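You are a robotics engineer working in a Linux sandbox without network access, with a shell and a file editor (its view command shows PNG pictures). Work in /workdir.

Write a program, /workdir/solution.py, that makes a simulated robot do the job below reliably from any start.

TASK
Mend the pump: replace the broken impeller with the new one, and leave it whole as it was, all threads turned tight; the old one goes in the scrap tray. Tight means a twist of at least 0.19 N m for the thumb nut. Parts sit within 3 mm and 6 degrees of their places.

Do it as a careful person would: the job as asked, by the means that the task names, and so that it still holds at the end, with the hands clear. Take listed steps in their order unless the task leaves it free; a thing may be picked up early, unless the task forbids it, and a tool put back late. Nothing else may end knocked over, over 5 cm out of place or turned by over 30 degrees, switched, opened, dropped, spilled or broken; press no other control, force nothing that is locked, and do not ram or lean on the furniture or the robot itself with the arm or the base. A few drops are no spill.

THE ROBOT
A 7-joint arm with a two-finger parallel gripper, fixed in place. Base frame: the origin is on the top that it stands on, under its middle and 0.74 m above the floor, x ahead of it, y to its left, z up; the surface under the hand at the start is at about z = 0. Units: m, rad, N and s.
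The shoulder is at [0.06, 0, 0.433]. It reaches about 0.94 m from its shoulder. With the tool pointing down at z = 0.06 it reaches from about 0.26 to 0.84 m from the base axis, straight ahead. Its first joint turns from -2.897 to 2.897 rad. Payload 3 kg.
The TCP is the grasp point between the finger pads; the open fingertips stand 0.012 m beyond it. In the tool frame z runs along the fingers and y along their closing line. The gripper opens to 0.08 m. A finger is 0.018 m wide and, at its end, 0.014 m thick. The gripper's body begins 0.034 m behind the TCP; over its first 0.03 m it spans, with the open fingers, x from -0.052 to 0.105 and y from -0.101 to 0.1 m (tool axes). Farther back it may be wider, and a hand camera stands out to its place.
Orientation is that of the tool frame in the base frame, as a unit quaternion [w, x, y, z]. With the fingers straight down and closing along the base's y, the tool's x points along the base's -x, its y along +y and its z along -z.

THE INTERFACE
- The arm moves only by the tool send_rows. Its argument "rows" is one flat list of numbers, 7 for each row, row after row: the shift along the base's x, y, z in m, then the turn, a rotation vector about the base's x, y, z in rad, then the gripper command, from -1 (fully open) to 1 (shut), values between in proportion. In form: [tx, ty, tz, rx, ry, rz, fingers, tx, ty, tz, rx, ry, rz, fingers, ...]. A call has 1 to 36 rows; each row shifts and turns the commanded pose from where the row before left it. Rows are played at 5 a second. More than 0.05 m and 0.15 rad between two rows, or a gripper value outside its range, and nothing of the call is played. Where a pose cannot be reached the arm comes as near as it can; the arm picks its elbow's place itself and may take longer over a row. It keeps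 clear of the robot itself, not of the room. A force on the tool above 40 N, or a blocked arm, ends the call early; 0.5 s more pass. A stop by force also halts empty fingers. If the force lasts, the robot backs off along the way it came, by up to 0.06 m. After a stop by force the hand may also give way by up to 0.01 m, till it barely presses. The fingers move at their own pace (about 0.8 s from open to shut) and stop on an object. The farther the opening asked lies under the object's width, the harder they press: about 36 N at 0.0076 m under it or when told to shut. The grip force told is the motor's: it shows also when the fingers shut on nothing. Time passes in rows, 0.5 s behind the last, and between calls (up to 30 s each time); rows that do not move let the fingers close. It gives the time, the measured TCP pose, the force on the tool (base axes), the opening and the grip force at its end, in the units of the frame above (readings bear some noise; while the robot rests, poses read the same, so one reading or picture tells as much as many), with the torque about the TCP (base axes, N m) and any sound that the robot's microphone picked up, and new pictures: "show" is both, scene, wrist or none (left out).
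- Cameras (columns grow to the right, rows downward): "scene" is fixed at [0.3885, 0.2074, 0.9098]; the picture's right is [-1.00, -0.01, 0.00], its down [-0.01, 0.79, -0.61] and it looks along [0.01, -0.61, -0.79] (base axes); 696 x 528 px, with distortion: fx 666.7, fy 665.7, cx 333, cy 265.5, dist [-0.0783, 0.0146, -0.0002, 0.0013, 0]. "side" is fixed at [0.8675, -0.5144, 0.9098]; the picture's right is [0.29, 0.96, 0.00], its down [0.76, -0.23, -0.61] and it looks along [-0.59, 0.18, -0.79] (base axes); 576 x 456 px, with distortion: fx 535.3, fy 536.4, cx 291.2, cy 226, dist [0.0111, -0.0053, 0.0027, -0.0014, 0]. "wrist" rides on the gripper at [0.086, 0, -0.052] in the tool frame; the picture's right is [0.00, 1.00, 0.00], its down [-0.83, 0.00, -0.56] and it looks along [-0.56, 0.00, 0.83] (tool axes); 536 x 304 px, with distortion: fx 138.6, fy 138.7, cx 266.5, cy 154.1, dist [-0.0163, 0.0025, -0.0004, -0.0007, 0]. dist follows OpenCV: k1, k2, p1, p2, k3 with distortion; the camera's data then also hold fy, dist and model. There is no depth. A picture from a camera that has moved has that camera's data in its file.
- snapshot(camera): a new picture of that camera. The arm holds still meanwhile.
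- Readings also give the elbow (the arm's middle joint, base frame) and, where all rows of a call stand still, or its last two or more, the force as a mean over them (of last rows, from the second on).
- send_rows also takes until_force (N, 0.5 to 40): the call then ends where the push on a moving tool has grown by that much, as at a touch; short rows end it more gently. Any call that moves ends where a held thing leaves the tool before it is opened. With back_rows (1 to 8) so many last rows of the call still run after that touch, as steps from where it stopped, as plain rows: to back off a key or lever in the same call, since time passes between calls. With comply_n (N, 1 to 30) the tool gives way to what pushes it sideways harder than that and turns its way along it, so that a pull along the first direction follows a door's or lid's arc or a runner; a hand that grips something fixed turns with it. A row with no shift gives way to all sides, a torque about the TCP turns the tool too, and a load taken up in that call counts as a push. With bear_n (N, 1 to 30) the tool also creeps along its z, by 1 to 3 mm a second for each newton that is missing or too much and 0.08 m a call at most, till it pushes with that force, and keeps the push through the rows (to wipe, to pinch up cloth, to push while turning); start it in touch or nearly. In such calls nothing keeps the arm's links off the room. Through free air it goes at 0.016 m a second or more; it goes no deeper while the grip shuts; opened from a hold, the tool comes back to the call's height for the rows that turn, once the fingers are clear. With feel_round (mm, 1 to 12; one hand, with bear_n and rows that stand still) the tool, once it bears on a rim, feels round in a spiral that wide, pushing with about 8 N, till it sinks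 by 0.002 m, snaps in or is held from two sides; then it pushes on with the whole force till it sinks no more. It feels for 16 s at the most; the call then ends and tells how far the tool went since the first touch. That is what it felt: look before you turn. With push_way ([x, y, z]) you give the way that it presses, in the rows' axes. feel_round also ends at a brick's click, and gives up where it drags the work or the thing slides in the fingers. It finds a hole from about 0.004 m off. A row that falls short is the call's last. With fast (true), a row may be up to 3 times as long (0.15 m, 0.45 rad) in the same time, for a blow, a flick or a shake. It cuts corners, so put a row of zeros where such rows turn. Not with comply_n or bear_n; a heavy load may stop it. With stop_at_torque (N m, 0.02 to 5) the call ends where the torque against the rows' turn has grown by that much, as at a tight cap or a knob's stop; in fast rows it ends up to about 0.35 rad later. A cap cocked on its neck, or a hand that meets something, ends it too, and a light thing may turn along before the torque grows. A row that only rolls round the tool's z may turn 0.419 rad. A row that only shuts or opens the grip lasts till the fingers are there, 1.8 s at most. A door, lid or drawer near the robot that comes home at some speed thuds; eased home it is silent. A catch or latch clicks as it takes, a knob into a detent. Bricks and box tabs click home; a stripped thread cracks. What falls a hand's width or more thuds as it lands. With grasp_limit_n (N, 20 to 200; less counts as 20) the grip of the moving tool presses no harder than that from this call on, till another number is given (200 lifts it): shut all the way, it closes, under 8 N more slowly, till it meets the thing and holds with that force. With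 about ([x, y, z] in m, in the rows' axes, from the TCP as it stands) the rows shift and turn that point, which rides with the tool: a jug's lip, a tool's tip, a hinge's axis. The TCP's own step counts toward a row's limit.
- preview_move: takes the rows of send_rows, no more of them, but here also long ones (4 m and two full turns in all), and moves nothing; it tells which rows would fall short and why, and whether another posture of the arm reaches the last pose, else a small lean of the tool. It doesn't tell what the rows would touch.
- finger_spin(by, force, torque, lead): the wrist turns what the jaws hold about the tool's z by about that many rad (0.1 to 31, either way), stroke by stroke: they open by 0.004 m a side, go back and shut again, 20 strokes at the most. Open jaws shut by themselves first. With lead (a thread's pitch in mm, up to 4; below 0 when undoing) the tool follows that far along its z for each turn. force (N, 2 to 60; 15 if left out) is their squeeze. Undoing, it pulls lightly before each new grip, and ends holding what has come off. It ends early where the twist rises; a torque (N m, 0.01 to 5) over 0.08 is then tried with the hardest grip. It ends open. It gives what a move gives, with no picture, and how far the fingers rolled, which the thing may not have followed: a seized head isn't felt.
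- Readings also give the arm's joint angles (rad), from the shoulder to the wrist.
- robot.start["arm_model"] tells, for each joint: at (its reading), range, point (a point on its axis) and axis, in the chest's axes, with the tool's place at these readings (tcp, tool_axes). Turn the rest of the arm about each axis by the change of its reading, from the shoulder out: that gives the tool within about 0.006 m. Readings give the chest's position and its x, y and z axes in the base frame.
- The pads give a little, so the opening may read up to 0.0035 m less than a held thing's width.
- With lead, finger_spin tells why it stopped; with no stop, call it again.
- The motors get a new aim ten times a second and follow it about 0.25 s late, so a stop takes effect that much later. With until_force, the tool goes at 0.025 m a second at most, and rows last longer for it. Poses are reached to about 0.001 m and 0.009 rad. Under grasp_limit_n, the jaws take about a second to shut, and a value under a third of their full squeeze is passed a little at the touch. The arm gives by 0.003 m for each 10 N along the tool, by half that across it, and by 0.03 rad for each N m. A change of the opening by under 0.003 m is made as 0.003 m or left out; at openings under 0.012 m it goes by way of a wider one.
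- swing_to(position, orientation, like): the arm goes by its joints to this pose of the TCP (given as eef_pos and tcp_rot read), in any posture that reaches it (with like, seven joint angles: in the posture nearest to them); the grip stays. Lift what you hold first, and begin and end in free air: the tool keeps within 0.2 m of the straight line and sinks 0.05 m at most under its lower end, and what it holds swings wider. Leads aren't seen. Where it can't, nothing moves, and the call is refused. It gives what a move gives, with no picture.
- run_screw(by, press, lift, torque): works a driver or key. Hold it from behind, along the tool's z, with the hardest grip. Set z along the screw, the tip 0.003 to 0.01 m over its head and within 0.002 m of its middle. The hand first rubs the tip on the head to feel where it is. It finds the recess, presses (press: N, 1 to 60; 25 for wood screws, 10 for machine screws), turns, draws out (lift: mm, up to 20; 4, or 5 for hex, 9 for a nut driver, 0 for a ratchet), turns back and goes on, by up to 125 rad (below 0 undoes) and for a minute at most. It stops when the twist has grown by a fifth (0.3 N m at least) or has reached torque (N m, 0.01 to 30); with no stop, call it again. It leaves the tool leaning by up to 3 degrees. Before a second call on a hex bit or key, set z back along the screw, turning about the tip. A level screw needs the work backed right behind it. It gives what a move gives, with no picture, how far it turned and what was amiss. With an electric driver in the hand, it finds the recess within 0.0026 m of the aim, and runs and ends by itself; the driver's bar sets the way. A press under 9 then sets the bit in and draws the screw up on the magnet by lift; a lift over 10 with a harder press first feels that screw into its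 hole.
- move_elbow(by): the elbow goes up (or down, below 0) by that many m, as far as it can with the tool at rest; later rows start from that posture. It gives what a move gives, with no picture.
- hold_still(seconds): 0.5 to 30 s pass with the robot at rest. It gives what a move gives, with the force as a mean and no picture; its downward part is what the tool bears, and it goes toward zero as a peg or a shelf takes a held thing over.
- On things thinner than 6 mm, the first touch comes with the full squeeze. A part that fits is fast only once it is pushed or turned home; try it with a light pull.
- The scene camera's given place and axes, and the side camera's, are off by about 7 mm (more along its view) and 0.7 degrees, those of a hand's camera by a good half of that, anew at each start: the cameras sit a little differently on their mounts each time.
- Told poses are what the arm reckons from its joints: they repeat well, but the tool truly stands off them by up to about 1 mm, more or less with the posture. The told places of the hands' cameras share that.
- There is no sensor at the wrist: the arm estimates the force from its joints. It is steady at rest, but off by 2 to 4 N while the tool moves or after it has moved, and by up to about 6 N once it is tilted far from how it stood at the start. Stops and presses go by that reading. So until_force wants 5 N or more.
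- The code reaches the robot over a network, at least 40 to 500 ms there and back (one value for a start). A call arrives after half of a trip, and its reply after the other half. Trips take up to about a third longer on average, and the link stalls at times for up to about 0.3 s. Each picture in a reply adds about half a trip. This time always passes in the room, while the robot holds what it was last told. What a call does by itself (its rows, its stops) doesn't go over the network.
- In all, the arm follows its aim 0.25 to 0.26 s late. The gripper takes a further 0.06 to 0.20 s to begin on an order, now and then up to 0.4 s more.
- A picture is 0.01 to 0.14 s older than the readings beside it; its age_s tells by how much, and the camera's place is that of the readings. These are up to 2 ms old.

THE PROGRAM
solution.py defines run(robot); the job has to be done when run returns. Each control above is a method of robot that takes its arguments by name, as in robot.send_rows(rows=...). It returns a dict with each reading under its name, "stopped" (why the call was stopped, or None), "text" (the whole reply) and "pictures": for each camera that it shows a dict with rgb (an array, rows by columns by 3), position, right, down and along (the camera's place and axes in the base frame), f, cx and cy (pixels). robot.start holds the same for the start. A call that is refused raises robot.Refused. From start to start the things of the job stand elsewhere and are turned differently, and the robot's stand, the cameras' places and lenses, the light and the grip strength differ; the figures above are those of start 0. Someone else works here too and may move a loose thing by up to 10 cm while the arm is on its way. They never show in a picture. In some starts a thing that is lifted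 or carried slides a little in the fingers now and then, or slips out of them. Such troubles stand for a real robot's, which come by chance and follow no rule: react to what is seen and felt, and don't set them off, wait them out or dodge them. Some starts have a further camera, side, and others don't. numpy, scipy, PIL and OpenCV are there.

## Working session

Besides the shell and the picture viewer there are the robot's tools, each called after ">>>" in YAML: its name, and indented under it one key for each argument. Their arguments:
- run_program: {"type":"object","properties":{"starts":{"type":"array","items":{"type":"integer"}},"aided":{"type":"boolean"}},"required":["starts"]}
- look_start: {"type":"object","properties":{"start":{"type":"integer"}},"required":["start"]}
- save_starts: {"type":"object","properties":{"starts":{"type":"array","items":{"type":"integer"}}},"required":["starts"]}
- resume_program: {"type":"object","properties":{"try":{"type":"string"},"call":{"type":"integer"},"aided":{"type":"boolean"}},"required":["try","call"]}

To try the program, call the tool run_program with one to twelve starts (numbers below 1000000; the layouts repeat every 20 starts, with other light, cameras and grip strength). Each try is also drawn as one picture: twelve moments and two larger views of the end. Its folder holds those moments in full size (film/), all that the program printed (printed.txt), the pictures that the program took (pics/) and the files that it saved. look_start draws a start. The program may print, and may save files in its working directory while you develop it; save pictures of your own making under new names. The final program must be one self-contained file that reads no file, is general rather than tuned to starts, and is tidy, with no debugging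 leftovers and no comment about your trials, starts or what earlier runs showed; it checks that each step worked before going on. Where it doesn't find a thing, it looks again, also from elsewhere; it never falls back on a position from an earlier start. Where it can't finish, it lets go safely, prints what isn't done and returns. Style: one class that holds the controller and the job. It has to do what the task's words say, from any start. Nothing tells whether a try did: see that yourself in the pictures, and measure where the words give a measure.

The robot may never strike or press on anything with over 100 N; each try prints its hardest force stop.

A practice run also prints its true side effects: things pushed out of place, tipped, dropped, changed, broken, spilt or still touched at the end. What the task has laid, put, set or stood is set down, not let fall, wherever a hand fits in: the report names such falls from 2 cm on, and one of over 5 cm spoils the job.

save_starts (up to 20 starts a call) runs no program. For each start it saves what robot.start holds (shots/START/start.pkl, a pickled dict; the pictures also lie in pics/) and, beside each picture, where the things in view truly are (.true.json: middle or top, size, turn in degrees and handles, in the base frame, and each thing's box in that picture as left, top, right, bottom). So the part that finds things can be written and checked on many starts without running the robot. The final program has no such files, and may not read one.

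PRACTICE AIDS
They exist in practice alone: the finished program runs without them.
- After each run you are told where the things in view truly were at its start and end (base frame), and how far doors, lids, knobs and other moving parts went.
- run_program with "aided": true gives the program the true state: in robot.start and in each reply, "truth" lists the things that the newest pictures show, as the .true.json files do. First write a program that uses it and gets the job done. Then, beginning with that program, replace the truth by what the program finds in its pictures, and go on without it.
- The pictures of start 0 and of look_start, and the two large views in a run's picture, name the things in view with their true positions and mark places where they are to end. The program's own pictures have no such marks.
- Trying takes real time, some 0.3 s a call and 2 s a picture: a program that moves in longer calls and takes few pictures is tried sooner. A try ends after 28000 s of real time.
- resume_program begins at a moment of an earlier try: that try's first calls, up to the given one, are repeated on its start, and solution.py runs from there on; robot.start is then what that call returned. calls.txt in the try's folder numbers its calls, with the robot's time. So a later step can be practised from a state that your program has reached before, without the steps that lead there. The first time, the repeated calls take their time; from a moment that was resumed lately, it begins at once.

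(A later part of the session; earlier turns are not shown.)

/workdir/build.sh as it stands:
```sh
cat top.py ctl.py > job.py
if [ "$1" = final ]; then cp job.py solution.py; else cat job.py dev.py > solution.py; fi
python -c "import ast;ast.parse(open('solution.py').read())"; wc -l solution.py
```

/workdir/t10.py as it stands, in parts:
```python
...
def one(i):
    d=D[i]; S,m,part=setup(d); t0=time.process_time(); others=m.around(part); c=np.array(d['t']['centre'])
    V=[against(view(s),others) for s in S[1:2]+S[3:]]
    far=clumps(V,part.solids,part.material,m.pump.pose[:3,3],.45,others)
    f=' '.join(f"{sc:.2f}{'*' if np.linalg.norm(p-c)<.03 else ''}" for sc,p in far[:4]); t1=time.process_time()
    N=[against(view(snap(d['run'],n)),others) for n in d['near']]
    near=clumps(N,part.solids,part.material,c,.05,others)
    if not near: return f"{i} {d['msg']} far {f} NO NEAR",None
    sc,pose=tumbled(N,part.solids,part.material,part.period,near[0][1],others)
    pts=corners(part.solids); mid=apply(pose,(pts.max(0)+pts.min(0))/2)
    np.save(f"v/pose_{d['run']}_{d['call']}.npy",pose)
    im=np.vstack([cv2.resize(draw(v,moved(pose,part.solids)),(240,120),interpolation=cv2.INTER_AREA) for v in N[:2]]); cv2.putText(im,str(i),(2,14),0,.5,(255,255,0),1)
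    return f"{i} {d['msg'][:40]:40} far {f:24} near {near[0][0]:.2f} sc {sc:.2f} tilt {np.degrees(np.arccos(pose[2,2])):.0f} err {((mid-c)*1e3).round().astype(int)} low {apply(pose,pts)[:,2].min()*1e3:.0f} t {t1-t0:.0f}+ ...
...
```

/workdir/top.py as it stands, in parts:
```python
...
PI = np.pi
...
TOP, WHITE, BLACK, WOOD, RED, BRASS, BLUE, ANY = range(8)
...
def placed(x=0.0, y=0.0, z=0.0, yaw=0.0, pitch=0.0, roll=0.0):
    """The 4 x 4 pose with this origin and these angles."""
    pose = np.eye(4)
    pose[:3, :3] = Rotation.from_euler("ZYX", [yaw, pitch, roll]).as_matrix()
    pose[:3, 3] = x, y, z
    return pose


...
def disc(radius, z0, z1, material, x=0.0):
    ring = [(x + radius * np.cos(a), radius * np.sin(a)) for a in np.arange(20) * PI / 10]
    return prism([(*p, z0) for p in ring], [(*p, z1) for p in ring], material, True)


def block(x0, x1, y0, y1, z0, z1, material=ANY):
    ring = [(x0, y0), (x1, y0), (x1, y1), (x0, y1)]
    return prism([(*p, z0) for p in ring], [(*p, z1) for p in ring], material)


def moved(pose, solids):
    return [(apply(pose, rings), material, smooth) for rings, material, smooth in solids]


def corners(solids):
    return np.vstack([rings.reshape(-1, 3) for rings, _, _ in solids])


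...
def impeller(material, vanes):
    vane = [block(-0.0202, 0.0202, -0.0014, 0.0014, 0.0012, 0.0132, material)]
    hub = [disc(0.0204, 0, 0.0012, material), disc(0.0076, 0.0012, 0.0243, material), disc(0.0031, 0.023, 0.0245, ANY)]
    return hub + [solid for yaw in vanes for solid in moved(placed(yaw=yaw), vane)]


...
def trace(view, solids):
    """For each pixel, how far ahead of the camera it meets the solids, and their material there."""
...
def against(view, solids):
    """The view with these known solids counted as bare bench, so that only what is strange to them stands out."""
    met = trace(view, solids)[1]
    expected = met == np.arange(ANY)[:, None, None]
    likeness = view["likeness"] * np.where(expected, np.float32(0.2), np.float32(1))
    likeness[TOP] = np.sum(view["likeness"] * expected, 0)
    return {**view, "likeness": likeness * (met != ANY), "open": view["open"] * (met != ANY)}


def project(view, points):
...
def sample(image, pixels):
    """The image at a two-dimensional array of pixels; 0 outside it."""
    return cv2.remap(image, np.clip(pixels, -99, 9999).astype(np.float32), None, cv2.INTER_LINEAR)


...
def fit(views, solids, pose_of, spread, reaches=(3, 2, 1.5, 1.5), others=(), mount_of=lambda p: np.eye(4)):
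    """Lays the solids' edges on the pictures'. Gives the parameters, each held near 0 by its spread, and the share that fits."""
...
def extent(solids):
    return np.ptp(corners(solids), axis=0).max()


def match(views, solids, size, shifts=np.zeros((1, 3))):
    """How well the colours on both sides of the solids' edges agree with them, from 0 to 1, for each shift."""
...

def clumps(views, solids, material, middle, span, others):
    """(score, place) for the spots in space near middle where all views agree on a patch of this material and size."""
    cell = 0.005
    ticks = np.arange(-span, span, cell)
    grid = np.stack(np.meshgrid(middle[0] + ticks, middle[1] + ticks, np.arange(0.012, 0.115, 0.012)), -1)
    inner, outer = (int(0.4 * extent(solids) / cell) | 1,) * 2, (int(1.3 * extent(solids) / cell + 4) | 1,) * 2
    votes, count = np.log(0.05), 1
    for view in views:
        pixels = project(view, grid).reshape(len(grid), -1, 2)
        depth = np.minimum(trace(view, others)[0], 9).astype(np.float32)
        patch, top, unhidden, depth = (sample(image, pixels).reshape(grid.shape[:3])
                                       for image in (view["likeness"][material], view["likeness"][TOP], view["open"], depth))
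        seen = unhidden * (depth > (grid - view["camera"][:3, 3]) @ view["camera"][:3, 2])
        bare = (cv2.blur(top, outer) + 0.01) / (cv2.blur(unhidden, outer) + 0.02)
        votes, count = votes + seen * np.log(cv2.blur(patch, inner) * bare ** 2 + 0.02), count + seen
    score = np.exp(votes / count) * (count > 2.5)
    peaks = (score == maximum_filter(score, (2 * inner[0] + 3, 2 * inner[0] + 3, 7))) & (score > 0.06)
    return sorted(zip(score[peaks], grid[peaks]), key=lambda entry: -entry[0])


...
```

```bash
cd /workdir; python - <<'E'
s=open('top.py').read()
s=s.replace('''    vane = [block(-0.0202, 0.0202, -0.0014, 0.0014, 0.0012, 0.0132, material)]
    hub = [disc(0.0204, 0, 0.0012, material), disc(0.0076, 0.0012, 0.0243, material), disc(0.0031, 0.023, 0.0245, ANY)]''',
'''    vane = [block(-0.0202, 0.0202, -0.0014, 0.0014, 0.002, 0.014, material)]
    hub = [disc(0.0204, 0, 0.002, material), disc(0.0076, 0.002, 0.025, material), disc(0.0031, 0.023, 0.0252, ANY)]''')
s=s.replace('''    met = trace(view, solids)[1]
''','''    depth, met = trace(view, solids)
''').replace('''    return {**view, "likeness": likeness * (met != ANY), "open": view["open"] * (met != ANY)}
''','''    return {**view, "likeness": likeness * (met != ANY), "open": view["open"] * (met != ANY), "depth": np.float32(depth.clip(0, 9))}
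''')
s=s[:s.index("def clumps(")]+'''def clumps(views, solids, material, middle, span):
    """(score, place) for the spots in space near middle where all views agree on a patch of this material and size."""
    cell = 0.005
    ticks = np.arange(-span, span, cell)
    grid = np.stack(np.meshgrid(middle[0] + ticks, middle[1] + ticks, np.arange(0.012, 0.115, 0.012)), -1)
    inner, outer = int(0.4 * extent(solids) / cell) | 1, int(1.3 * extent(solids) / cell + 4) | 1
    votes, count = np.log(0.05), 1
    for view in views:
        pixels = project(view, grid).reshape(len(grid), -1, 2)
        images = view["likeness"][material], view["likeness"][TOP], view["open"], view["depth"]
        patch, top, unhidden, depth = (sample(image, pixels).reshape(grid.shape[:3]) for image in images)
        seen = unhidden * (depth > (grid - view["camera"][:3, 3]) @ view["camera"][:3, 2])
        bare = (cv2.blur(top, (outer, outer)) + 0.01) / (cv2.blur(unhidden, (outer, outer)) + 0.02)
        votes, count = votes + seen * np.log(cv2.blur(patch, (inner, inner)) * bare + 0.02), count + seen
    score = np.exp(votes / count) * (count > 2.5)
    peaks = (score == maximum_filter(score, (2 * inner + 3, 2 * inner + 3, 7))) & (score > 0.06)
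    return sorted(zip(score[peaks], grid[peaks]), key=lambda entry: -entry[0])


def refine(views, solids, period, pose, others):
    """Fits the solids freely, from about this pose. Gives (score, pose); sinking into the bench spoils the score."""
    size, middle = extent(solids), corners(solids)[:, 2].mean()

    def pose_of(p):
        return pose @ placed(p[0], p[1], p[2] + middle, p[3] * bool(period), p[4], p[5]) @ placed(z=-middle)

    p, share = fit(views, solids, pose_of, (size / 10,) * 3 + (0.15,) * 3, (5, 4, 3, 2, 2, 1.5, 1.5), others)
    solids = moved(pose_of(p), solids)
    return share * match(views, solids, size)[0] / (1 + (min(corners(solids)[:, 2].min(), 0) / 0.006) ** 4), pose_of(p)


def tumbled(views, solids, material, period, place, others):
    """Looks for the solids lying any way round, with their patch of this material near a place. Gives (score, pose)."""
    size, found = extent(solids), []
    centre = placed(*-corners([solid for solid in solids if solid[1] == material]).mean(0))
    cube = np.indices((5, 5, 5)).reshape(3, -1).T - 2

    def shifted(pose, step):
        there = moved(pose @ centre, solids)
        shifts = cube * step + (0, 0, max(-corners(there)[:, 2].min() + step, 0))
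        scores = match(views, there, size, shifts)
        return scores.max(), placed(*shifts[scores.argmax()]) @ pose

    for tilt in np.arange(7) * PI / 6:
        ways = np.linspace(0, 2 * PI, max(round(12 * np.sin(tilt)), 1), endpoint=False)
        spins = np.arange(0, max(period - 0.01, 0.01), PI / 6)
        tries = [shifted(placed(*place, way, tilt) @ placed(yaw=spin), size / 12) for way in ways for spin in spins]
        for _, pose in sorted(tries, key=lambda entry: -entry[0])[:2]:
            for angle in (0.26, 0.26, 0.13):
                turns = [np.zeros(3), *np.eye(3) * angle, *np.eye(3) * -angle]
                pose = max((shifted(pose @ placed(0, 0, 0, *turn), size * angle / 8) for turn in turns), key=lambda entry: entry[0])[1]
            found.append(refine(views, solids, period, pose @ centre, others))
    return max(found, key=lambda entry: entry[0])


'''
open('top.py','w').write(s)
t=open('t10.py').read()
t=t.replace(",.45,others)",",.45)").replace(",c,.05,others)",",c,.05)")
open('t10.py','w').write(t)
E
sh build.sh; OMP_NUM_THREADS=1 OPENBLAS_NUM_THREADS=1 timeout 575 python t10.py 1 3 4 11 12 13 16 17 19 20 24 25 27 29 32 33 35 39 40 41 42 44 46 47 52 53
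```

```text
977 solution.py
1 new B [-85 -20  27] tilt 0 z [0.014, 0.0 far 0.37* 0.24 0.22 0.20     near 0.32 sc 0.48 tilt 1 err [-1 -1  0] low 14 t 2+15
3 broken P [  15 -182   12] tilt 117 z [-0 far 0.18 0.16* 0.16 0.16     near 0.30 sc 0.53 tilt 117 err [ 0 -1  0] low -1 t 2+15
4 housing B [ 181 -158   30] tilt 0 z [0.0 far 0.39* 0.11 0.09 0.07     near 0.23 sc 0.58 tilt 0 err [-1 -1  0] low -0 t 2+23
11 broken B [-127   -3   13] tilt 0 z [0.0, far 0.33* 0.18 0.17 0.17     near 0.27 sc 0.55 tilt 0 err [ 1 -1  0] low 0 t 2+14
12 housing P [  17 -145   23] tilt 127 z [- far 0.27 0.15 0.15 0.07      near 0.18 sc 0.11 tilt 61 err [-13   7  36] low 2 t 2+21
13 nut B [ 132 -308   11] tilt 83 z [-0.008 far 0.11* 0.11 0.11 0.10     near 0.21 sc 0.42 tilt 83 err [-1  2  0] low -1 t 3+6
16 broken P [  -9 -173   13] tilt 0 z [0.0, far 0.32* 0.19 0.18 0.17     near 0.30 sc 0.52 tilt 0 err [0 1 0] low 0 t 2+15
17 housing B [-260  -84   30] tilt 0 z [0.0 far 0.28* 0.17 0.13 0.11     near 0.24 sc 0.54 tilt 1 err [-1  2  2] low 1 t 2+22
19 new B [-225   36   13] tilt 124 z [-0.01 far 0.27 0.27 0.27* 0.22     near 0.33 sc 0.46 tilt 125 err [1 0 1] low -1 t 2+15
20 nut P [   3 -111   11] tilt 84 z [-0.007 far 0.38 0.29* 0.18 0.13     near 0.30 sc 0.36 tilt 83 err [ 0 -1  1] low -0 t 2+6
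24 broken B [ -4 -88  12] tilt 117 z [-0.01 far 0.29* 0.18 0.17 0.17     near 0.29 sc 0.49 tilt 117 err [1 1 0] low -1 t 2+15
25 housing P [-120 -239   23] tilt 127 z [- far 0.28* 0.12 0.12 0.12     near 0.22 sc 0.49 tilt 127 err [1 0 0] low -0 t 2+23
27 broken B [-188   -1   12] tilt 117 z [-0 far 0.31* 0.17 0.17 0.17     near 0.29 sc 0.44 tilt 116 err [1 0 0] low -2 t 2+16
29 new P [218 -60  22] tilt 48 z [-0.006, 0 far 0.35* 0.20 0.20 0.19     near 0.33 sc 0.46 tilt 48 err [ 0 -1  0] low -1 t 2+15
32 broken B [ -59 -144   12] tilt 117 z [-0 far 0.34* 0.19 0.19 0.19     near 0.30 sc 0.44 tilt 118 err [-1  0  0] low -1 t 2+14
33 nut P [-17 -11  89] tilt 0 z [0.064, 0.1 far 0.18 0.12 0.12 0.11      near 0.26 sc 0.37 tilt 0 err [-1  1 -1] low 64 t 2+6
35 housing P [ -69 -131   42] tilt 90 z [-0 far 0.21 0.17 0.13 0.12      near 0.23 sc 0.18 tilt 74 err [-3  6  6] low -1 t 2+23
39 nut B [ 168 -215   12] tilt 84 z [-0.009 far 0.21* 0.20* 0.15 0.14    near 0.34 sc 0.37 tilt 84 err [ 2 -2 -2] low -2 t 2+6
40 broken B [-133 -242   13] tilt 0 z [0.0, far 0.29* 0.20 0.17 0.17     near 0.31 sc 0.51 tilt 0 err [ 1 -1 -1] low -1 t 2+14
41 nut P [-102 -223   11] tilt 84 z [-0.007 far 0.17* 0.15 0.13 0.13     near 0.29 sc 0.37 tilt 83 err [ 1 -1  0] low -1 t 2+6
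42 new P [ -9 191  13] tilt 124 z [-0.017,  far 0.37* 0.32 0.31 0.20     near 0.32 sc 0.46 tilt 127 err [ 1 -1  0] low -0 t 2+16
44 nut B [ 205 -142   25] tilt 180 z [0.0,  far 0.34* 0.15 0.14 0.14     near 0.35 sc 0.42 tilt 180 err [0 1 1] low 2 t 2+6
46 nut P [-105  -88   12] tilt 84 z [-0.009 far 0.29* 0.12 0.12 0.12     near 0.23 sc 0.42 tilt 85 err [ 0  2 -1] low -1 t 2+6
47 broken P [  82 -109   12] tilt 117 z [-0 far 0.33* 0.18 0.18 0.17     near 0.29 sc 0.54 tilt 117 err [0 2 0] low -2 t 2+15
52 broken P [-139 -326   13] tilt 0 z [0.0, far 0.19* 0.16 0.16 0.16     near 0.23 sc 0.38 tilt 0 err [ 0 -1  0] low -0 t 2+15
53 housing B [ -96 -120   30] tilt 0 z [0.0 far 0.36* 0.12 0.10 0.10     near 0.21 sc 0.38 tilt 3 err [0 1 1] low -1 t 2+21
```

```bash
cd /workdir; wc -l top.py ctl.py dev.py; cat ctl.py
```

```text
  383 top.py
  500 ctl.py
   94 dev.py
  977 total
# The arm and the room that it needs.
SHOULDER = np.array([0.06, 0.0, 0.433])
ROBOT = [block(-0.21, 0.14, -0.13, 0.22, 0, 0.1), disc(0.085, 0.1, 0.5, ANY, SHOULDER[0])]
HIGH = 0.34
ROLL_RANGE = np.radians([80, 370])
SHUT = 0.0
TIGHT = 0.3
PITCH = 0.001


def up(height):
    return np.array([0, 0, height, 0, 0])


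def bearing(place):
    return np.arctan2(place[1] - SHOULDER[1], place[0] - SHOULDER[0])


def lean(place):
    """The outward lean that keeps the wrist far enough from the shoulder where the hand works near the base."""
    angles = np.arange(0, 0.7, 0.005)
    out = np.linalg.norm(place[:2] - SHOULDER[:2]) + 0.207 * np.sin(angles) - 0.088 * np.cos(angles)
    rise = place[2] + 0.207 * np.cos(angles) + 0.088 * np.sin(angles) - SHOULDER[2]
    angle = angles[np.argmax(np.minimum(np.hypot(out, rise), 0.228))]
    return placed(yaw=bearing(place), pitch=angle) @ placed(yaw=-bearing(place))


def tool_pose(stance):
    return placed(*stance[:3]) @ lean(stance) @ placed(yaw=stance[3], roll=PI) @ placed(pitch=stance[4])


def stance_of(pose):
    yaw = np.arctan2(pose[0, 1], -pose[1, 1])
    return np.array([*pose[:3, 3], yaw, np.arctan2(pose[:2, 2] @ (np.cos(yaw), np.sin(yaw)), -pose[2, 2])])


def between(start, end, step):
    """Stances from start, which is left out, to end, at most step and 0.12 rad apart."""
    count = max(np.linalg.norm((end - start)[:3]) / step, np.linalg.norm((end - start)[3:]) / 0.12, 1)
    return list(np.linspace(start, end, int(np.ceil(count)) + 1)[1:])


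def hand_points(gap):
    """Points that fill the hand, its two cameras and the wrist, in the tool frame."""
    boxes = [(-0.033, 0.033, -0.102, 0.102, -0.11, -0.034), (-0.052, -0.033, -0.025, 0.025, -0.09, -0.034),
             (0.033, 0.105, -0.022, 0.022, -0.1, -0.034), (-0.07, 0.07, -0.07, 0.07, -0.2, -0.11)]
    for side in (-1, 1):
        boxes += [(-0.009, 0.009, side * gap / 2, side * (gap / 2 + 0.014), -0.008, 0.012),
                  (-0.012, 0.012, side * gap / 2, side * (gap / 2 + 0.026), -0.034, -0.018)]
    grids = [np.meshgrid(*(np.linspace(a, b, int(abs(b - a) / 0.016) + 2) for a, b in np.reshape(box, (3, 2)))) for box in boxes]
    return np.vstack([np.reshape(grid, (3, -1)).T for grid in grids])


def distance(points, solids):
    """How far each point is from the nearest solid, at least; below 0 inside one."""
    return np.min([(points @ normals.T - offsets).max(-1) for normals, offsets in (faces(solid[0]) for solid in solids)], 0)


def thing(name, solids, material, period, enough, bulk=(), **traits):
    """period: the turn after which it looks the same (0: any); enough: the score from which it counts as seen."""
    return SimpleNamespace(name=name, solids=solids, material=material, period=period, enough=enough, bulk=list(bulk) or solids,
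                           pose=None, fitted=False, **traits)


class PumpMender:
    """The controller and the job. A RuntimeError is a mishap, after which the step is tried anew."""

    def __init__(self, robot):
        self.robot = robot
        self.reading = robot.start
        self.opening = 0.08
        self.mounts = {camera: np.eye(4) for camera in robot.start["pictures"]}
        self.held, self.in_hand = None, None
        pins = [disc(0.003, 0.06, 0.082, ANY, x) for x in (-STUD, 0, STUD)]
        self.pump = thing("pump", PUMP, WOOD, 2 * PI, 0.22, MOTOR + pins)
        self.tray = thing("scrap tray", TRAY, RED, PI, 0.3, TRAY_WALLS)
        side = np.array([(-0.21, -0.076, 0), (-0.21, 0.12, 0), (-0.21, 0.076, 0.264)])
        self.leaflet = thing("leaflet", LEAFLET, WHITE, 2 * PI, 0.15, [prism(side, side + (0.42, 0, 0), ANY)])
        # grip: the TCP's height over the part's foot; seat: its place on the pump; rest and mouth: the heights of its
        # foot where it comes to rest when it is slid on, and where it is clear of what it slides onto.
        self.nuts = [thing("thumb nut", NUT, BRASS, 0, 0.3, grip=0.048, width=0.025, seat=placed(x, 0, 0.066), rest=0.072, mouth=0.078)
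                     for x in (STUD, -STUD)]
        self.housing = thing("housing", HOUSING, WHITE, 2 * PI, 0.3, grip=0.0325, width=0.058, seat=placed(z=0.06), rest=0.06, mouth=0.09)
        on_shaft = dict(grip=0.0285, width=0.014, seat=placed(z=0.064), rest=0.064, mouth=0.082)
        self.old = thing("broken impeller", OLD_IMPELLER, WOOD, PI, 0.25, **on_shaft)
        self.new = thing("new impeller", NEW_IMPELLER, WHITE, PI / 2, 0.33, **on_shaft)
        self.things = [self.pump, self.tray, self.leaflet, *self.nuts, self.housing, self.old, self.new]

    # Moving

    @property
    def tool(self):
        pose = placed(*self.reading["eef_pos"])
        pose[:3, :3] = Rotation.from_quat(np.roll(self.reading["tcp_rot"], -1)).as_matrix()
        return pose

    @property
    def stance(self):
        """The measured stance; the last joint tells which full turn its yaw is in."""
        place = self.tool[:3, 3]
        stance = stance_of(lean(place).T @ self.tool)
        rough = bearing(place) + PI - self.reading["joint angles"][6]
        return np.array([*place, rough + wrapped(stance[3] - rough), stance[4]])

    def send(self, steps, **options):
        """Plays steps of shift and turn with the present opening. Tells whether the call was stopped."""
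        rows = [float(value) for step in steps for value in (*step, 1 - self.opening / 0.04)]
        self.reading = self.robot.send_rows(rows=rows, **options)
        if self.held and self.reading["finger_gap"] < 0.5 * self.held.width:
            part, self.held = self.held, None
            raise RuntimeError(f"the {part.name} slipped out of the fingers")
        return bool(self.reading["stopped"])

    def grip(self, opening):
        self.opening = opening
        self.send([np.zeros(6)])

    def move(self, *stances, step=0.035, **options):
        """Goes straight from stance to stance. With until_force it tells whether it touched; any other stop is a mishap."""
        ends = [self.stance, *stances]
        poses = [tool_pose(stance) for start, end in zip(ends, ends[1:]) for stance in between(start, end, step)]
        while poses:
            steps, last = [], self.tool
            while poses and len(steps) < 34:
                turn = Rotation.from_matrix(poses[0][:3, :3] @ last[:3, :3].T).as_rotvec()
                parts = int(np.linalg.norm(turn) / 0.145) + 1
                steps += [np.r_[poses[0][:3, 3] - last[:3, 3], turn] / parts] * parts
                last = poses.pop(0)
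            if self.send(steps, **options):
                if "until_force" in options:
                    return True
                raise RuntimeError(f"the arm was stopped: {self.reading['stopped']}")
        return False

    def roll(self, angle):
        count = int(abs(angle) / 0.41) + 1
        return self.send([(0, 0, 0, 0, 0, angle / count)] * count)

    def lower(self, stance):
        """Feels its way down to a stance, and tells how far above it the hand has come to bear on something."""
        for _ in range(4):
            before = self.stance[2]
            if not self.move(stance, step=0.003, until_force=6) or before - self.stance[2] < 0.003:
                break
        return self.stance[2] - stance[2]

    def around(self, *but):
        """The solids of all things whose place is known, except these and what is in the hand."""
        known = [each for each in self.things if each.pose is not None and not any(each is one for one in (*but, self.held))]
        return ROBOT + [solid for each in known for solid in moved(each.pose, each.bulk)]

    def clearance(self, stances, *but):
        points = hand_points(self.held.width if self.held else self.opening)
        if self.held:
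            points = np.vstack([points, apply(self.in_hand, corners(self.held.solids))])
        return distance(np.vstack([apply(tool_pose(stance), points) for stance in stances]), self.around(*but)).min()

    def travel(self, goal):
        """Goes to a stance: up no higher than it takes to pass clear of everything, across, and down."""
        start = self.stance
        for height in np.arange(max(start[2], goal[2]), max(start[2], goal[2], HIGH) + 0.02, 0.015):
            first, last = (stance + up(height - stance[2]) for stance in (start, goal))
            if self.clearance([first, *between(first, last, 0.015)]) > 0.012:
                break
        bends = [stance for stance, end in ((first, start), (last, goal)) if stance[2] > end[2]]
        self.move(*bends, goal, step=0.02 if self.held else 0.035)

    @staticmethod
    def stances(pose, in_hand, period):
        """All stances within the wrist's range that put a part, held like this, at this pose or one that looks the same."""
        found = []
        for turn in np.arange(0, 2 * PI - 1e-6, period or PI / 12):
            stance = stance_of(pose @ placed(yaw=turn) @ np.linalg.inv(in_hand))
            low, high = bearing(stance) + ROLL_RANGE
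            stance[3] = low + (stance[3] - low) % (2 * PI)
            found += [stance] * bool(stance[3] <= high)
        return found

    def roomiest(self, stances, *but):
        """Of these stances the one with room for the hand that needs the least turning."""
        if not stances:
            raise RuntimeError("the wrist cannot turn that far")
        rooms = np.array([self.clearance([stance, stance + up(0.03)], *but) for stance in stances])
        turns = [abs(stance[3] - self.stance[3]) + 2 * abs(stance[3] - bearing(stance) - ROLL_RANGE.mean()) for stance in stances]
        best = np.argmax(np.minimum(rooms, 0.025) - 0.0003 * np.array(turns))
        if rooms[best] < 0.001:
            raise RuntimeError("there is no room for the hand")
        return stances[best]

    # Seeing

    def look(self, camera="wrist"):
        picture = self.robot.snapshot(camera=camera)["pictures"][camera]
        hand = moved(self.tool, gripper(self.reading["finger_gap"]))
        return make_view(picture, hand, self.mounts[camera])

    def spot(self, wanted, view, places=None):
        """(score, pose) for the likeliest places of a thing that stands on the bench in this view."""
        others = self.around(wanted) if self.pump.pose is not None and wanted is not self.pump else ROBOT
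        places = blobs(view, wanted.solids, wanted.material, others) if places is None else places
        return [entry for entry in settle([view], wanted.solids, wanted.period, places, others) if entry[0] >= wanted.enough]

    def recheck(self, wanted):
        """Measures a thing anew with the hand camera; tells whether it is still about where it was."""
        found = self.spot(wanted, self.look(), [wanted.pose[:2, 3]])
        if found:
            wanted.pose = found[0][1]
        return bool(found)

    def lookouts(self):
        """Moves the hand from one high point of view to the next, beginning where it is."""
        yield
        middle = self.stance if self.pump.pose is None else self.pump.pose[:3, 3]
        for swing, reach, roll in ((0, 0.45, 4.0), (0.55, 0.42, 2.3), (-0.55, 0.42, 5.5), (0, 0.62, 3.1), (0, 0.33, 6.2), (1.1, 0.42, 3.1), (-1.1, 0.42, 3.1)):
            angle = np.clip(bearing(middle) + swing, -2.4, 2.4)
            self.travel(np.array([*SHOULDER[:2] + reach * np.array([np.cos(angle), np.sin(angle)]), HIGH, angle + roll, 0]))
            yield

    def search(self, wanted, wrong=()):
        """Finds a thing with any camera, from elsewhere too if need be, leaving out places that have proved wrong."""
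        wanted.pose = None
        for _ in self.lookouts():
            found = [entry for camera in self.mounts for entry in self.spot(wanted, self.look(camera))
                     if all(np.linalg.norm(entry[1][:2, 3] - place) > 0.02 for place in wrong)]
            if found:
                wanted.pose = max(found, key=lambda entry: entry[0])[1]
                return
        raise RuntimeError(f"the {wanted.name} is nowhere to be seen")

    def approach(self, wanted, stance_for):
        """Brings the hand to stance_for() at a thing, which the hand camera must then confirm."""
        wrong = []
        for attempt in range(6):
            if wanted.pose is None:
                self.search(wanted, wrong[1:])
            self.travel(stance_for())
            if self.recheck(wanted):
                return
            wrong.append(wanted.pose[:2, 3])
            wanted.pose = None
        raise RuntimeError(f"the {wanted.name} is not where it seemed to be")

    def over_pump(self, height, roll):
        return np.array([*self.pump.pose[:2, 3], height, bearing(self.pump.pose[:3, 3]) + roll, 0])

    def survey(self):
        """Finds the pump, measures it and the hand camera's mount from all round, then finds the other things."""
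        self.move(self.stance + up(max(HIGH - self.stance[2], 0)))
        self.approach(self.pump, lambda: self.over_pump(HIGH, PI))
        fixed = {camera: self.look(camera) for camera in self.mounts if camera != "wrist"}
        views = [self.look()]
        for height, roll in ((0.15, PI / 2), (0.15, PI), (0.15, 1.5 * PI), (0.15, 2 * PI), (0.24, 1.5 * PI)):
            self.move(self.over_pump(height, roll))
            views.append(self.look())
        rough = self.pump.pose

        def pose_of(p):
            return rough @ placed(p[0], p[1], 0, p[2])

        def mount_of(p):
            return placed(*p[3:])

        spread = (0.01, 0.01, 0.05, 0.005, 0.005, 0.005, 0.007, 0.007, 0.007)
        p, share = fit(views, PUMP, pose_of, spread, (12, 10, 8, 6, 4, 3, 2, 2, 1.5, 1.5), mount_of=mount_of)
        if share < 0.45:
            raise RuntimeError("the pump could not be measured")
        self.pump.pose = pose_of(p)
        self.mounts["wrist"] = self.mounts["wrist"] @ mount_of(p)
        views = [{**view, "camera": view["camera"] @ mount_of(p)} for view in views[::5]]
        for part in (*self.nuts, self.housing, self.old):
            part.pose, part.fitted = self.pump.pose @ part.seat, True
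        for camera, view in fixed.items():
            for _, seen in self.spot(self.pump, view, [self.pump.pose[:2, 3]]):
                shift = placed(*(self.pump.pose - seen)[:3, 3] @ view["camera"][:3, :3])
                self.mounts[camera], view["camera"] = self.mounts[camera] @ shift, view["camera"] @ shift
        ring = self.pump.pose[:2, 3] + 0.32 * np.array([(np.cos(a), np.sin(a)) for a in np.arange(12) * PI / 6])
        score, self.leaflet.pose = settle([*views, *fixed.values()], LEAFLET, 2 * PI, ring, keep=3)[0]
        if score < self.leaflet.enough:
            self.leaflet.pose = None
        self.search(self.tray)
        self.search(self.new)

    def feel_in_hand(self):
        """Measures how the held part sits in the fingers now."""
        tool, before = self.tool, self.in_hand

        def pose_of(p):
            return tool @ placed(p[0], p[1], p[2], 0, p[3]) @ before @ placed(yaw=p[4] * bool(self.held.period))

        p, share = fit([self.look()], self.held.solids, pose_of, (0.003, 0.0005, 0.001, 0.03, 0.03), (6, 4, 3, 2, 1.5, 1.5))
        if share > 0.35:
            self.in_hand = np.linalg.inv(tool) @ pose_of(p * (1, 0, 1, abs(p[3]) > 0.025, 1))

    def free_place(self, part):
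        """A bare place on the bench near the pump, as well away from its edge and from all else as can be had."""
        cell = 0.01
        ticks = np.arange(-0.5, 0.5, cell)
        grid = np.dstack(np.meshgrid(ticks, ticks, [0.0])) + self.pump.pose[:3, 3]
        away = np.linalg.norm(grid - self.pump.pose[:3, 3], axis=2)
        reach = np.linalg.norm((grid - SHOULDER)[..., :2], axis=2)
        bare = np.zeros(away.shape, bool)
        for _ in self.lookouts():
            for view in map(self.look, self.mounts):
                bare |= cv2.blur(sample(view["likeness"][TOP], project(view, grid)), (2, 2)) > 0.3
            free = (bare & (distance(grid, self.around()) > 0.005)).astype(np.uint8)
            room = cell * cv2.distanceTransform(free, cv2.DIST_L2, 5) - extent(part.solids) / 2
            usable = (room > 0.025) & (away > 0.16) & (away < 0.4) & (reach > 0.32) & (reach < 0.74)
            if self.leaflet.pose is not None:
                usable &= distance(grid, moved(self.leaflet.pose, self.leaflet.bulk)) > 0.11
            if usable.any():
                return grid[usable][np.argmax((np.minimum(room, 0.055) - 0.3 * away)[usable])]
        raise RuntimeError(f"there is no free place for the {part.name}")

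    # Handling

    def grips(self, part):
        """The stances in which a standing part can be gripped: the housing along its ears, the others any way round."""
        square = np.linalg.inv(placed(z=part.grip, yaw=PI / 2, roll=PI))
        stances = self.stances(part.pose, square, PI if part is self.housing else 0)
        seat = self.pump.pose @ part.seat
        return [s for s in stances if self.stances(seat, np.linalg.inv(tool_pose(s)) @ part.pose, part.period)] or stances

    def close_on(self, part):
        self.grip(SHUT)
        if abs(self.reading["finger_gap"] - part.width) > 0.003:
            self.grip(part.width + 0.02)
            raise RuntimeError(f"the fingers did not close on the {part.name}")
        self.held, self.in_hand = part, np.linalg.inv(self.tool) @ part.pose
        self.in_hand[1, 3] = 0

    def lift(self, height):
        """Draws the held part gently up and away from where it stood."""
        part = self.held
        if self.move(self.stance + up(height), step=0.005, until_force=15):
            raise RuntimeError(f"the {part.name} is stuck")
        part.pose, part.fitted = None, False

    def let_go(self):
        part, self.held = self.held, None
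        part.pose = self.tool @ self.in_hand
        self.grip(part.width + 0.016)
        self.move(self.stance + up(0.045), step=0.015)

    def pick_up(self, part):
        """Takes a part from the bench, with a last look before the fingers close, since it may be moved meanwhile."""
        self.opening = min(part.width + 0.024, 0.08)
        self.approach(part, lambda: self.roomiest(self.grips(part), part) + up(0.045))
        stance = self.roomiest(self.grips(part), part)
        self.travel(stance + up(0.045))
        self.move(stance + up(0.03))
        if self.lower(stance) > 0.003 or not self.recheck(part) or np.linalg.norm(part.pose[:2, 3] - stance[:2]) > 0.004:
            part.pose = None
            raise RuntimeError(f"the {part.name} is no longer between the fingers")
        self.close_on(part)
        self.lift(0.02)

    def reach_fitted(self, part):
        self.opening = part.width + 0.015
        stance = self.roomiest(self.grips(part), part, self.pump, self.housing)
        self.travel(stance + up(0.045))
        self.move(stance + up(0.03))
        if self.lower(stance) > 0.003:
            raise RuntimeError(f"something is in the way of the {part.name}")

    def twist(self, nut, angle, turns):
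        """Grips a nut that stands so many turns above its seat, and turns it; above 0 undoes it. The fingers stay shut."""
        place = (self.pump.pose @ nut.seat)[:3, 3] + (0, 0, PITCH * turns)
        low, high = bearing(place) + ROLL_RANGE
        if not low <= self.stance[3] + angle <= high:
            self.roll((low if angle > 0 else high) - self.stance[3])
        nut.pose = placed(*place)
        self.move(np.array([*place, self.stance[3], 0]) + up(nut.grip))
        self.close_on(nut)
        self.roll(angle)

    def ease(self, nut):
        """Opens the fingers round a nut, and tells how much twist that took off the wrist."""
        loaded, self.held = self.reading["wrist_torque"][2], None
        self.grip(nut.width + 0.01)
        return abs(loaded - self.reading["wrist_torque"][2])

    def unscrew(self, nut):
        stroke = np.ptp(ROLL_RANGE) - 0.15
        for turns in np.arange(0, 14, stroke / (2 * PI)):
            self.twist(nut, stroke, min(turns + 0.5, 6.5))
            before = self.stance
            if turns > 5 and not self.move(before + up(0.006), step=0.002, until_force=8):
                return
            self.move(before)
            self.ease(nut)
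        raise RuntimeError("the thumb nut does not come off")

    def screw_down(self, nut):
        """Runs a nut down in long strokes, then in short ones until it has twice borne more than the twist asked for."""
        turns, tight = (nut.rest - nut.seat[2, 3]) / PITCH, 0
        self.ease(nut)
        while tight < 2:
            if turns < -5:
                raise RuntimeError("the thumb nut does not get tight")
            stroke = 0.5 if tight else np.ptp(ROLL_RANGE) - 0.15 if turns > 0.6 else 1.6
            turns -= stroke / (2 * PI)
            self.twist(nut, -stroke, max(turns, 0))
            tight += self.ease(nut) > TIGHT
        self.move(self.stance + up(0.04))

    def take(self, part):
        """Gets a part into the hand, from the pump or from the bench."""
        if self.held is part:
            return
        if not part.fitted:
            return self.pick_up(part)
        self.reach_fitted(part)
        if part.solids is NUT:
            self.unscrew(part)
        else:
            self.close_on(part)
        self.lift(part.mouth + 0.012 - (self.tool @ self.in_hand)[2, 3])

    def set_down(self, stance):
        self.move(stance + up(0.012))
        self.lower(stance - up(0.008))
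        self.let_go()

    def put_aside(self, part):
        self.take(part)
        self.feel_in_hand()
        place = self.free_place(part)
        stance = self.roomiest(self.stances(placed(*place), self.in_hand, 0))
        self.travel(stance + up(0.02))
        self.set_down(stance)
        if not self.recheck(part):
            part.pose = None
            raise RuntimeError(f"the {part.name} does not stand where it was put")

    def scrap(self, part):
        def in_tray():
            out = bearing(self.tray.pose[:3, 3])
            pose = placed(0.008 * np.cos(out), 0.008 * np.sin(out), 0.004) @ self.tray.pose
            return self.roomiest(self.stances(pose, self.in_hand, 0), self.tray)

        self.take(part)
        self.approach(self.tray, lambda: in_tray() + up(0.08))
        self.approach(self.tray, lambda: in_tray() + up(0.04))
        self.set_down(in_tray())

    def slide_on(self, part):
        """Lowers the held part onto its stud or shaft, feeling round for it if it does not go on at once."""
        seat = self.pump.pose @ placed(z=part.rest - part.seat[2, 3]) @ part.seat
        above = up(part.mouth + 0.01 - part.rest)
        self.travel(self.roomiest(self.stances(seat, self.in_hand, part.period), self.pump, self.housing) + above)
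        for _ in range(3):
            self.feel_in_hand()
            stance = min(self.stances(seat, self.in_hand, part.period), key=lambda s: abs(s[3] - self.stance[3]))
            self.move(stance + above)
            if self.lower(stance - up(0.004)) > 0.007:
                self.send([np.zeros(6)] * 3, bear_n=8, feel_round=4)
                self.lower(self.stance + up(stance[2] - 0.004 - self.stance[2]))
            if self.stance[2] < stance[2] + 0.003:
                return
            self.move(self.stance + up(stance[2] + above[2] - self.stance[2]), step=0.01)
        self.put_aside(part)
        raise RuntimeError(f"the {part.name} does not go on")

    def refit(self, part):
        self.take(part)
        self.slide_on(part)
        part.fitted = True
        if part.solids is NUT:
            self.screw_down(part)
        else:
            self.let_go()
        part.pose = self.pump.pose @ part.seat

    def back_off(self):
        """After a mishap: lets go of what is fast on the pump, and gets the hand up."""
        if self.held and self.held.fitted:
            self.let_go()
        self.move(self.stance + up(max(0.16 - self.stance[2], 0.01)), step=0.02)

    def mend(self):
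        steps = [(self.survey,), *((self.put_aside, part) for part in (*self.nuts, self.housing)), (self.scrap, self.old),
                 *((self.refit, part) for part in (self.new, self.housing, *self.nuts))]
        for step, *parts in steps:
            for _ in range(5):
                try:
                    step(*parts)
                    break
                except RuntimeError as mishap:
                    print(f"Trying again: {mishap}.")
                    self.back_off()
            else:
                print("Not done")
                return
        self.travel(self.over_pump(0.15, 1.5 * PI))
        self.look()
        self.travel(self.over_pump(0.3, 1.5 * PI))


def run(robot):
    PumpMender(robot).mend()
```

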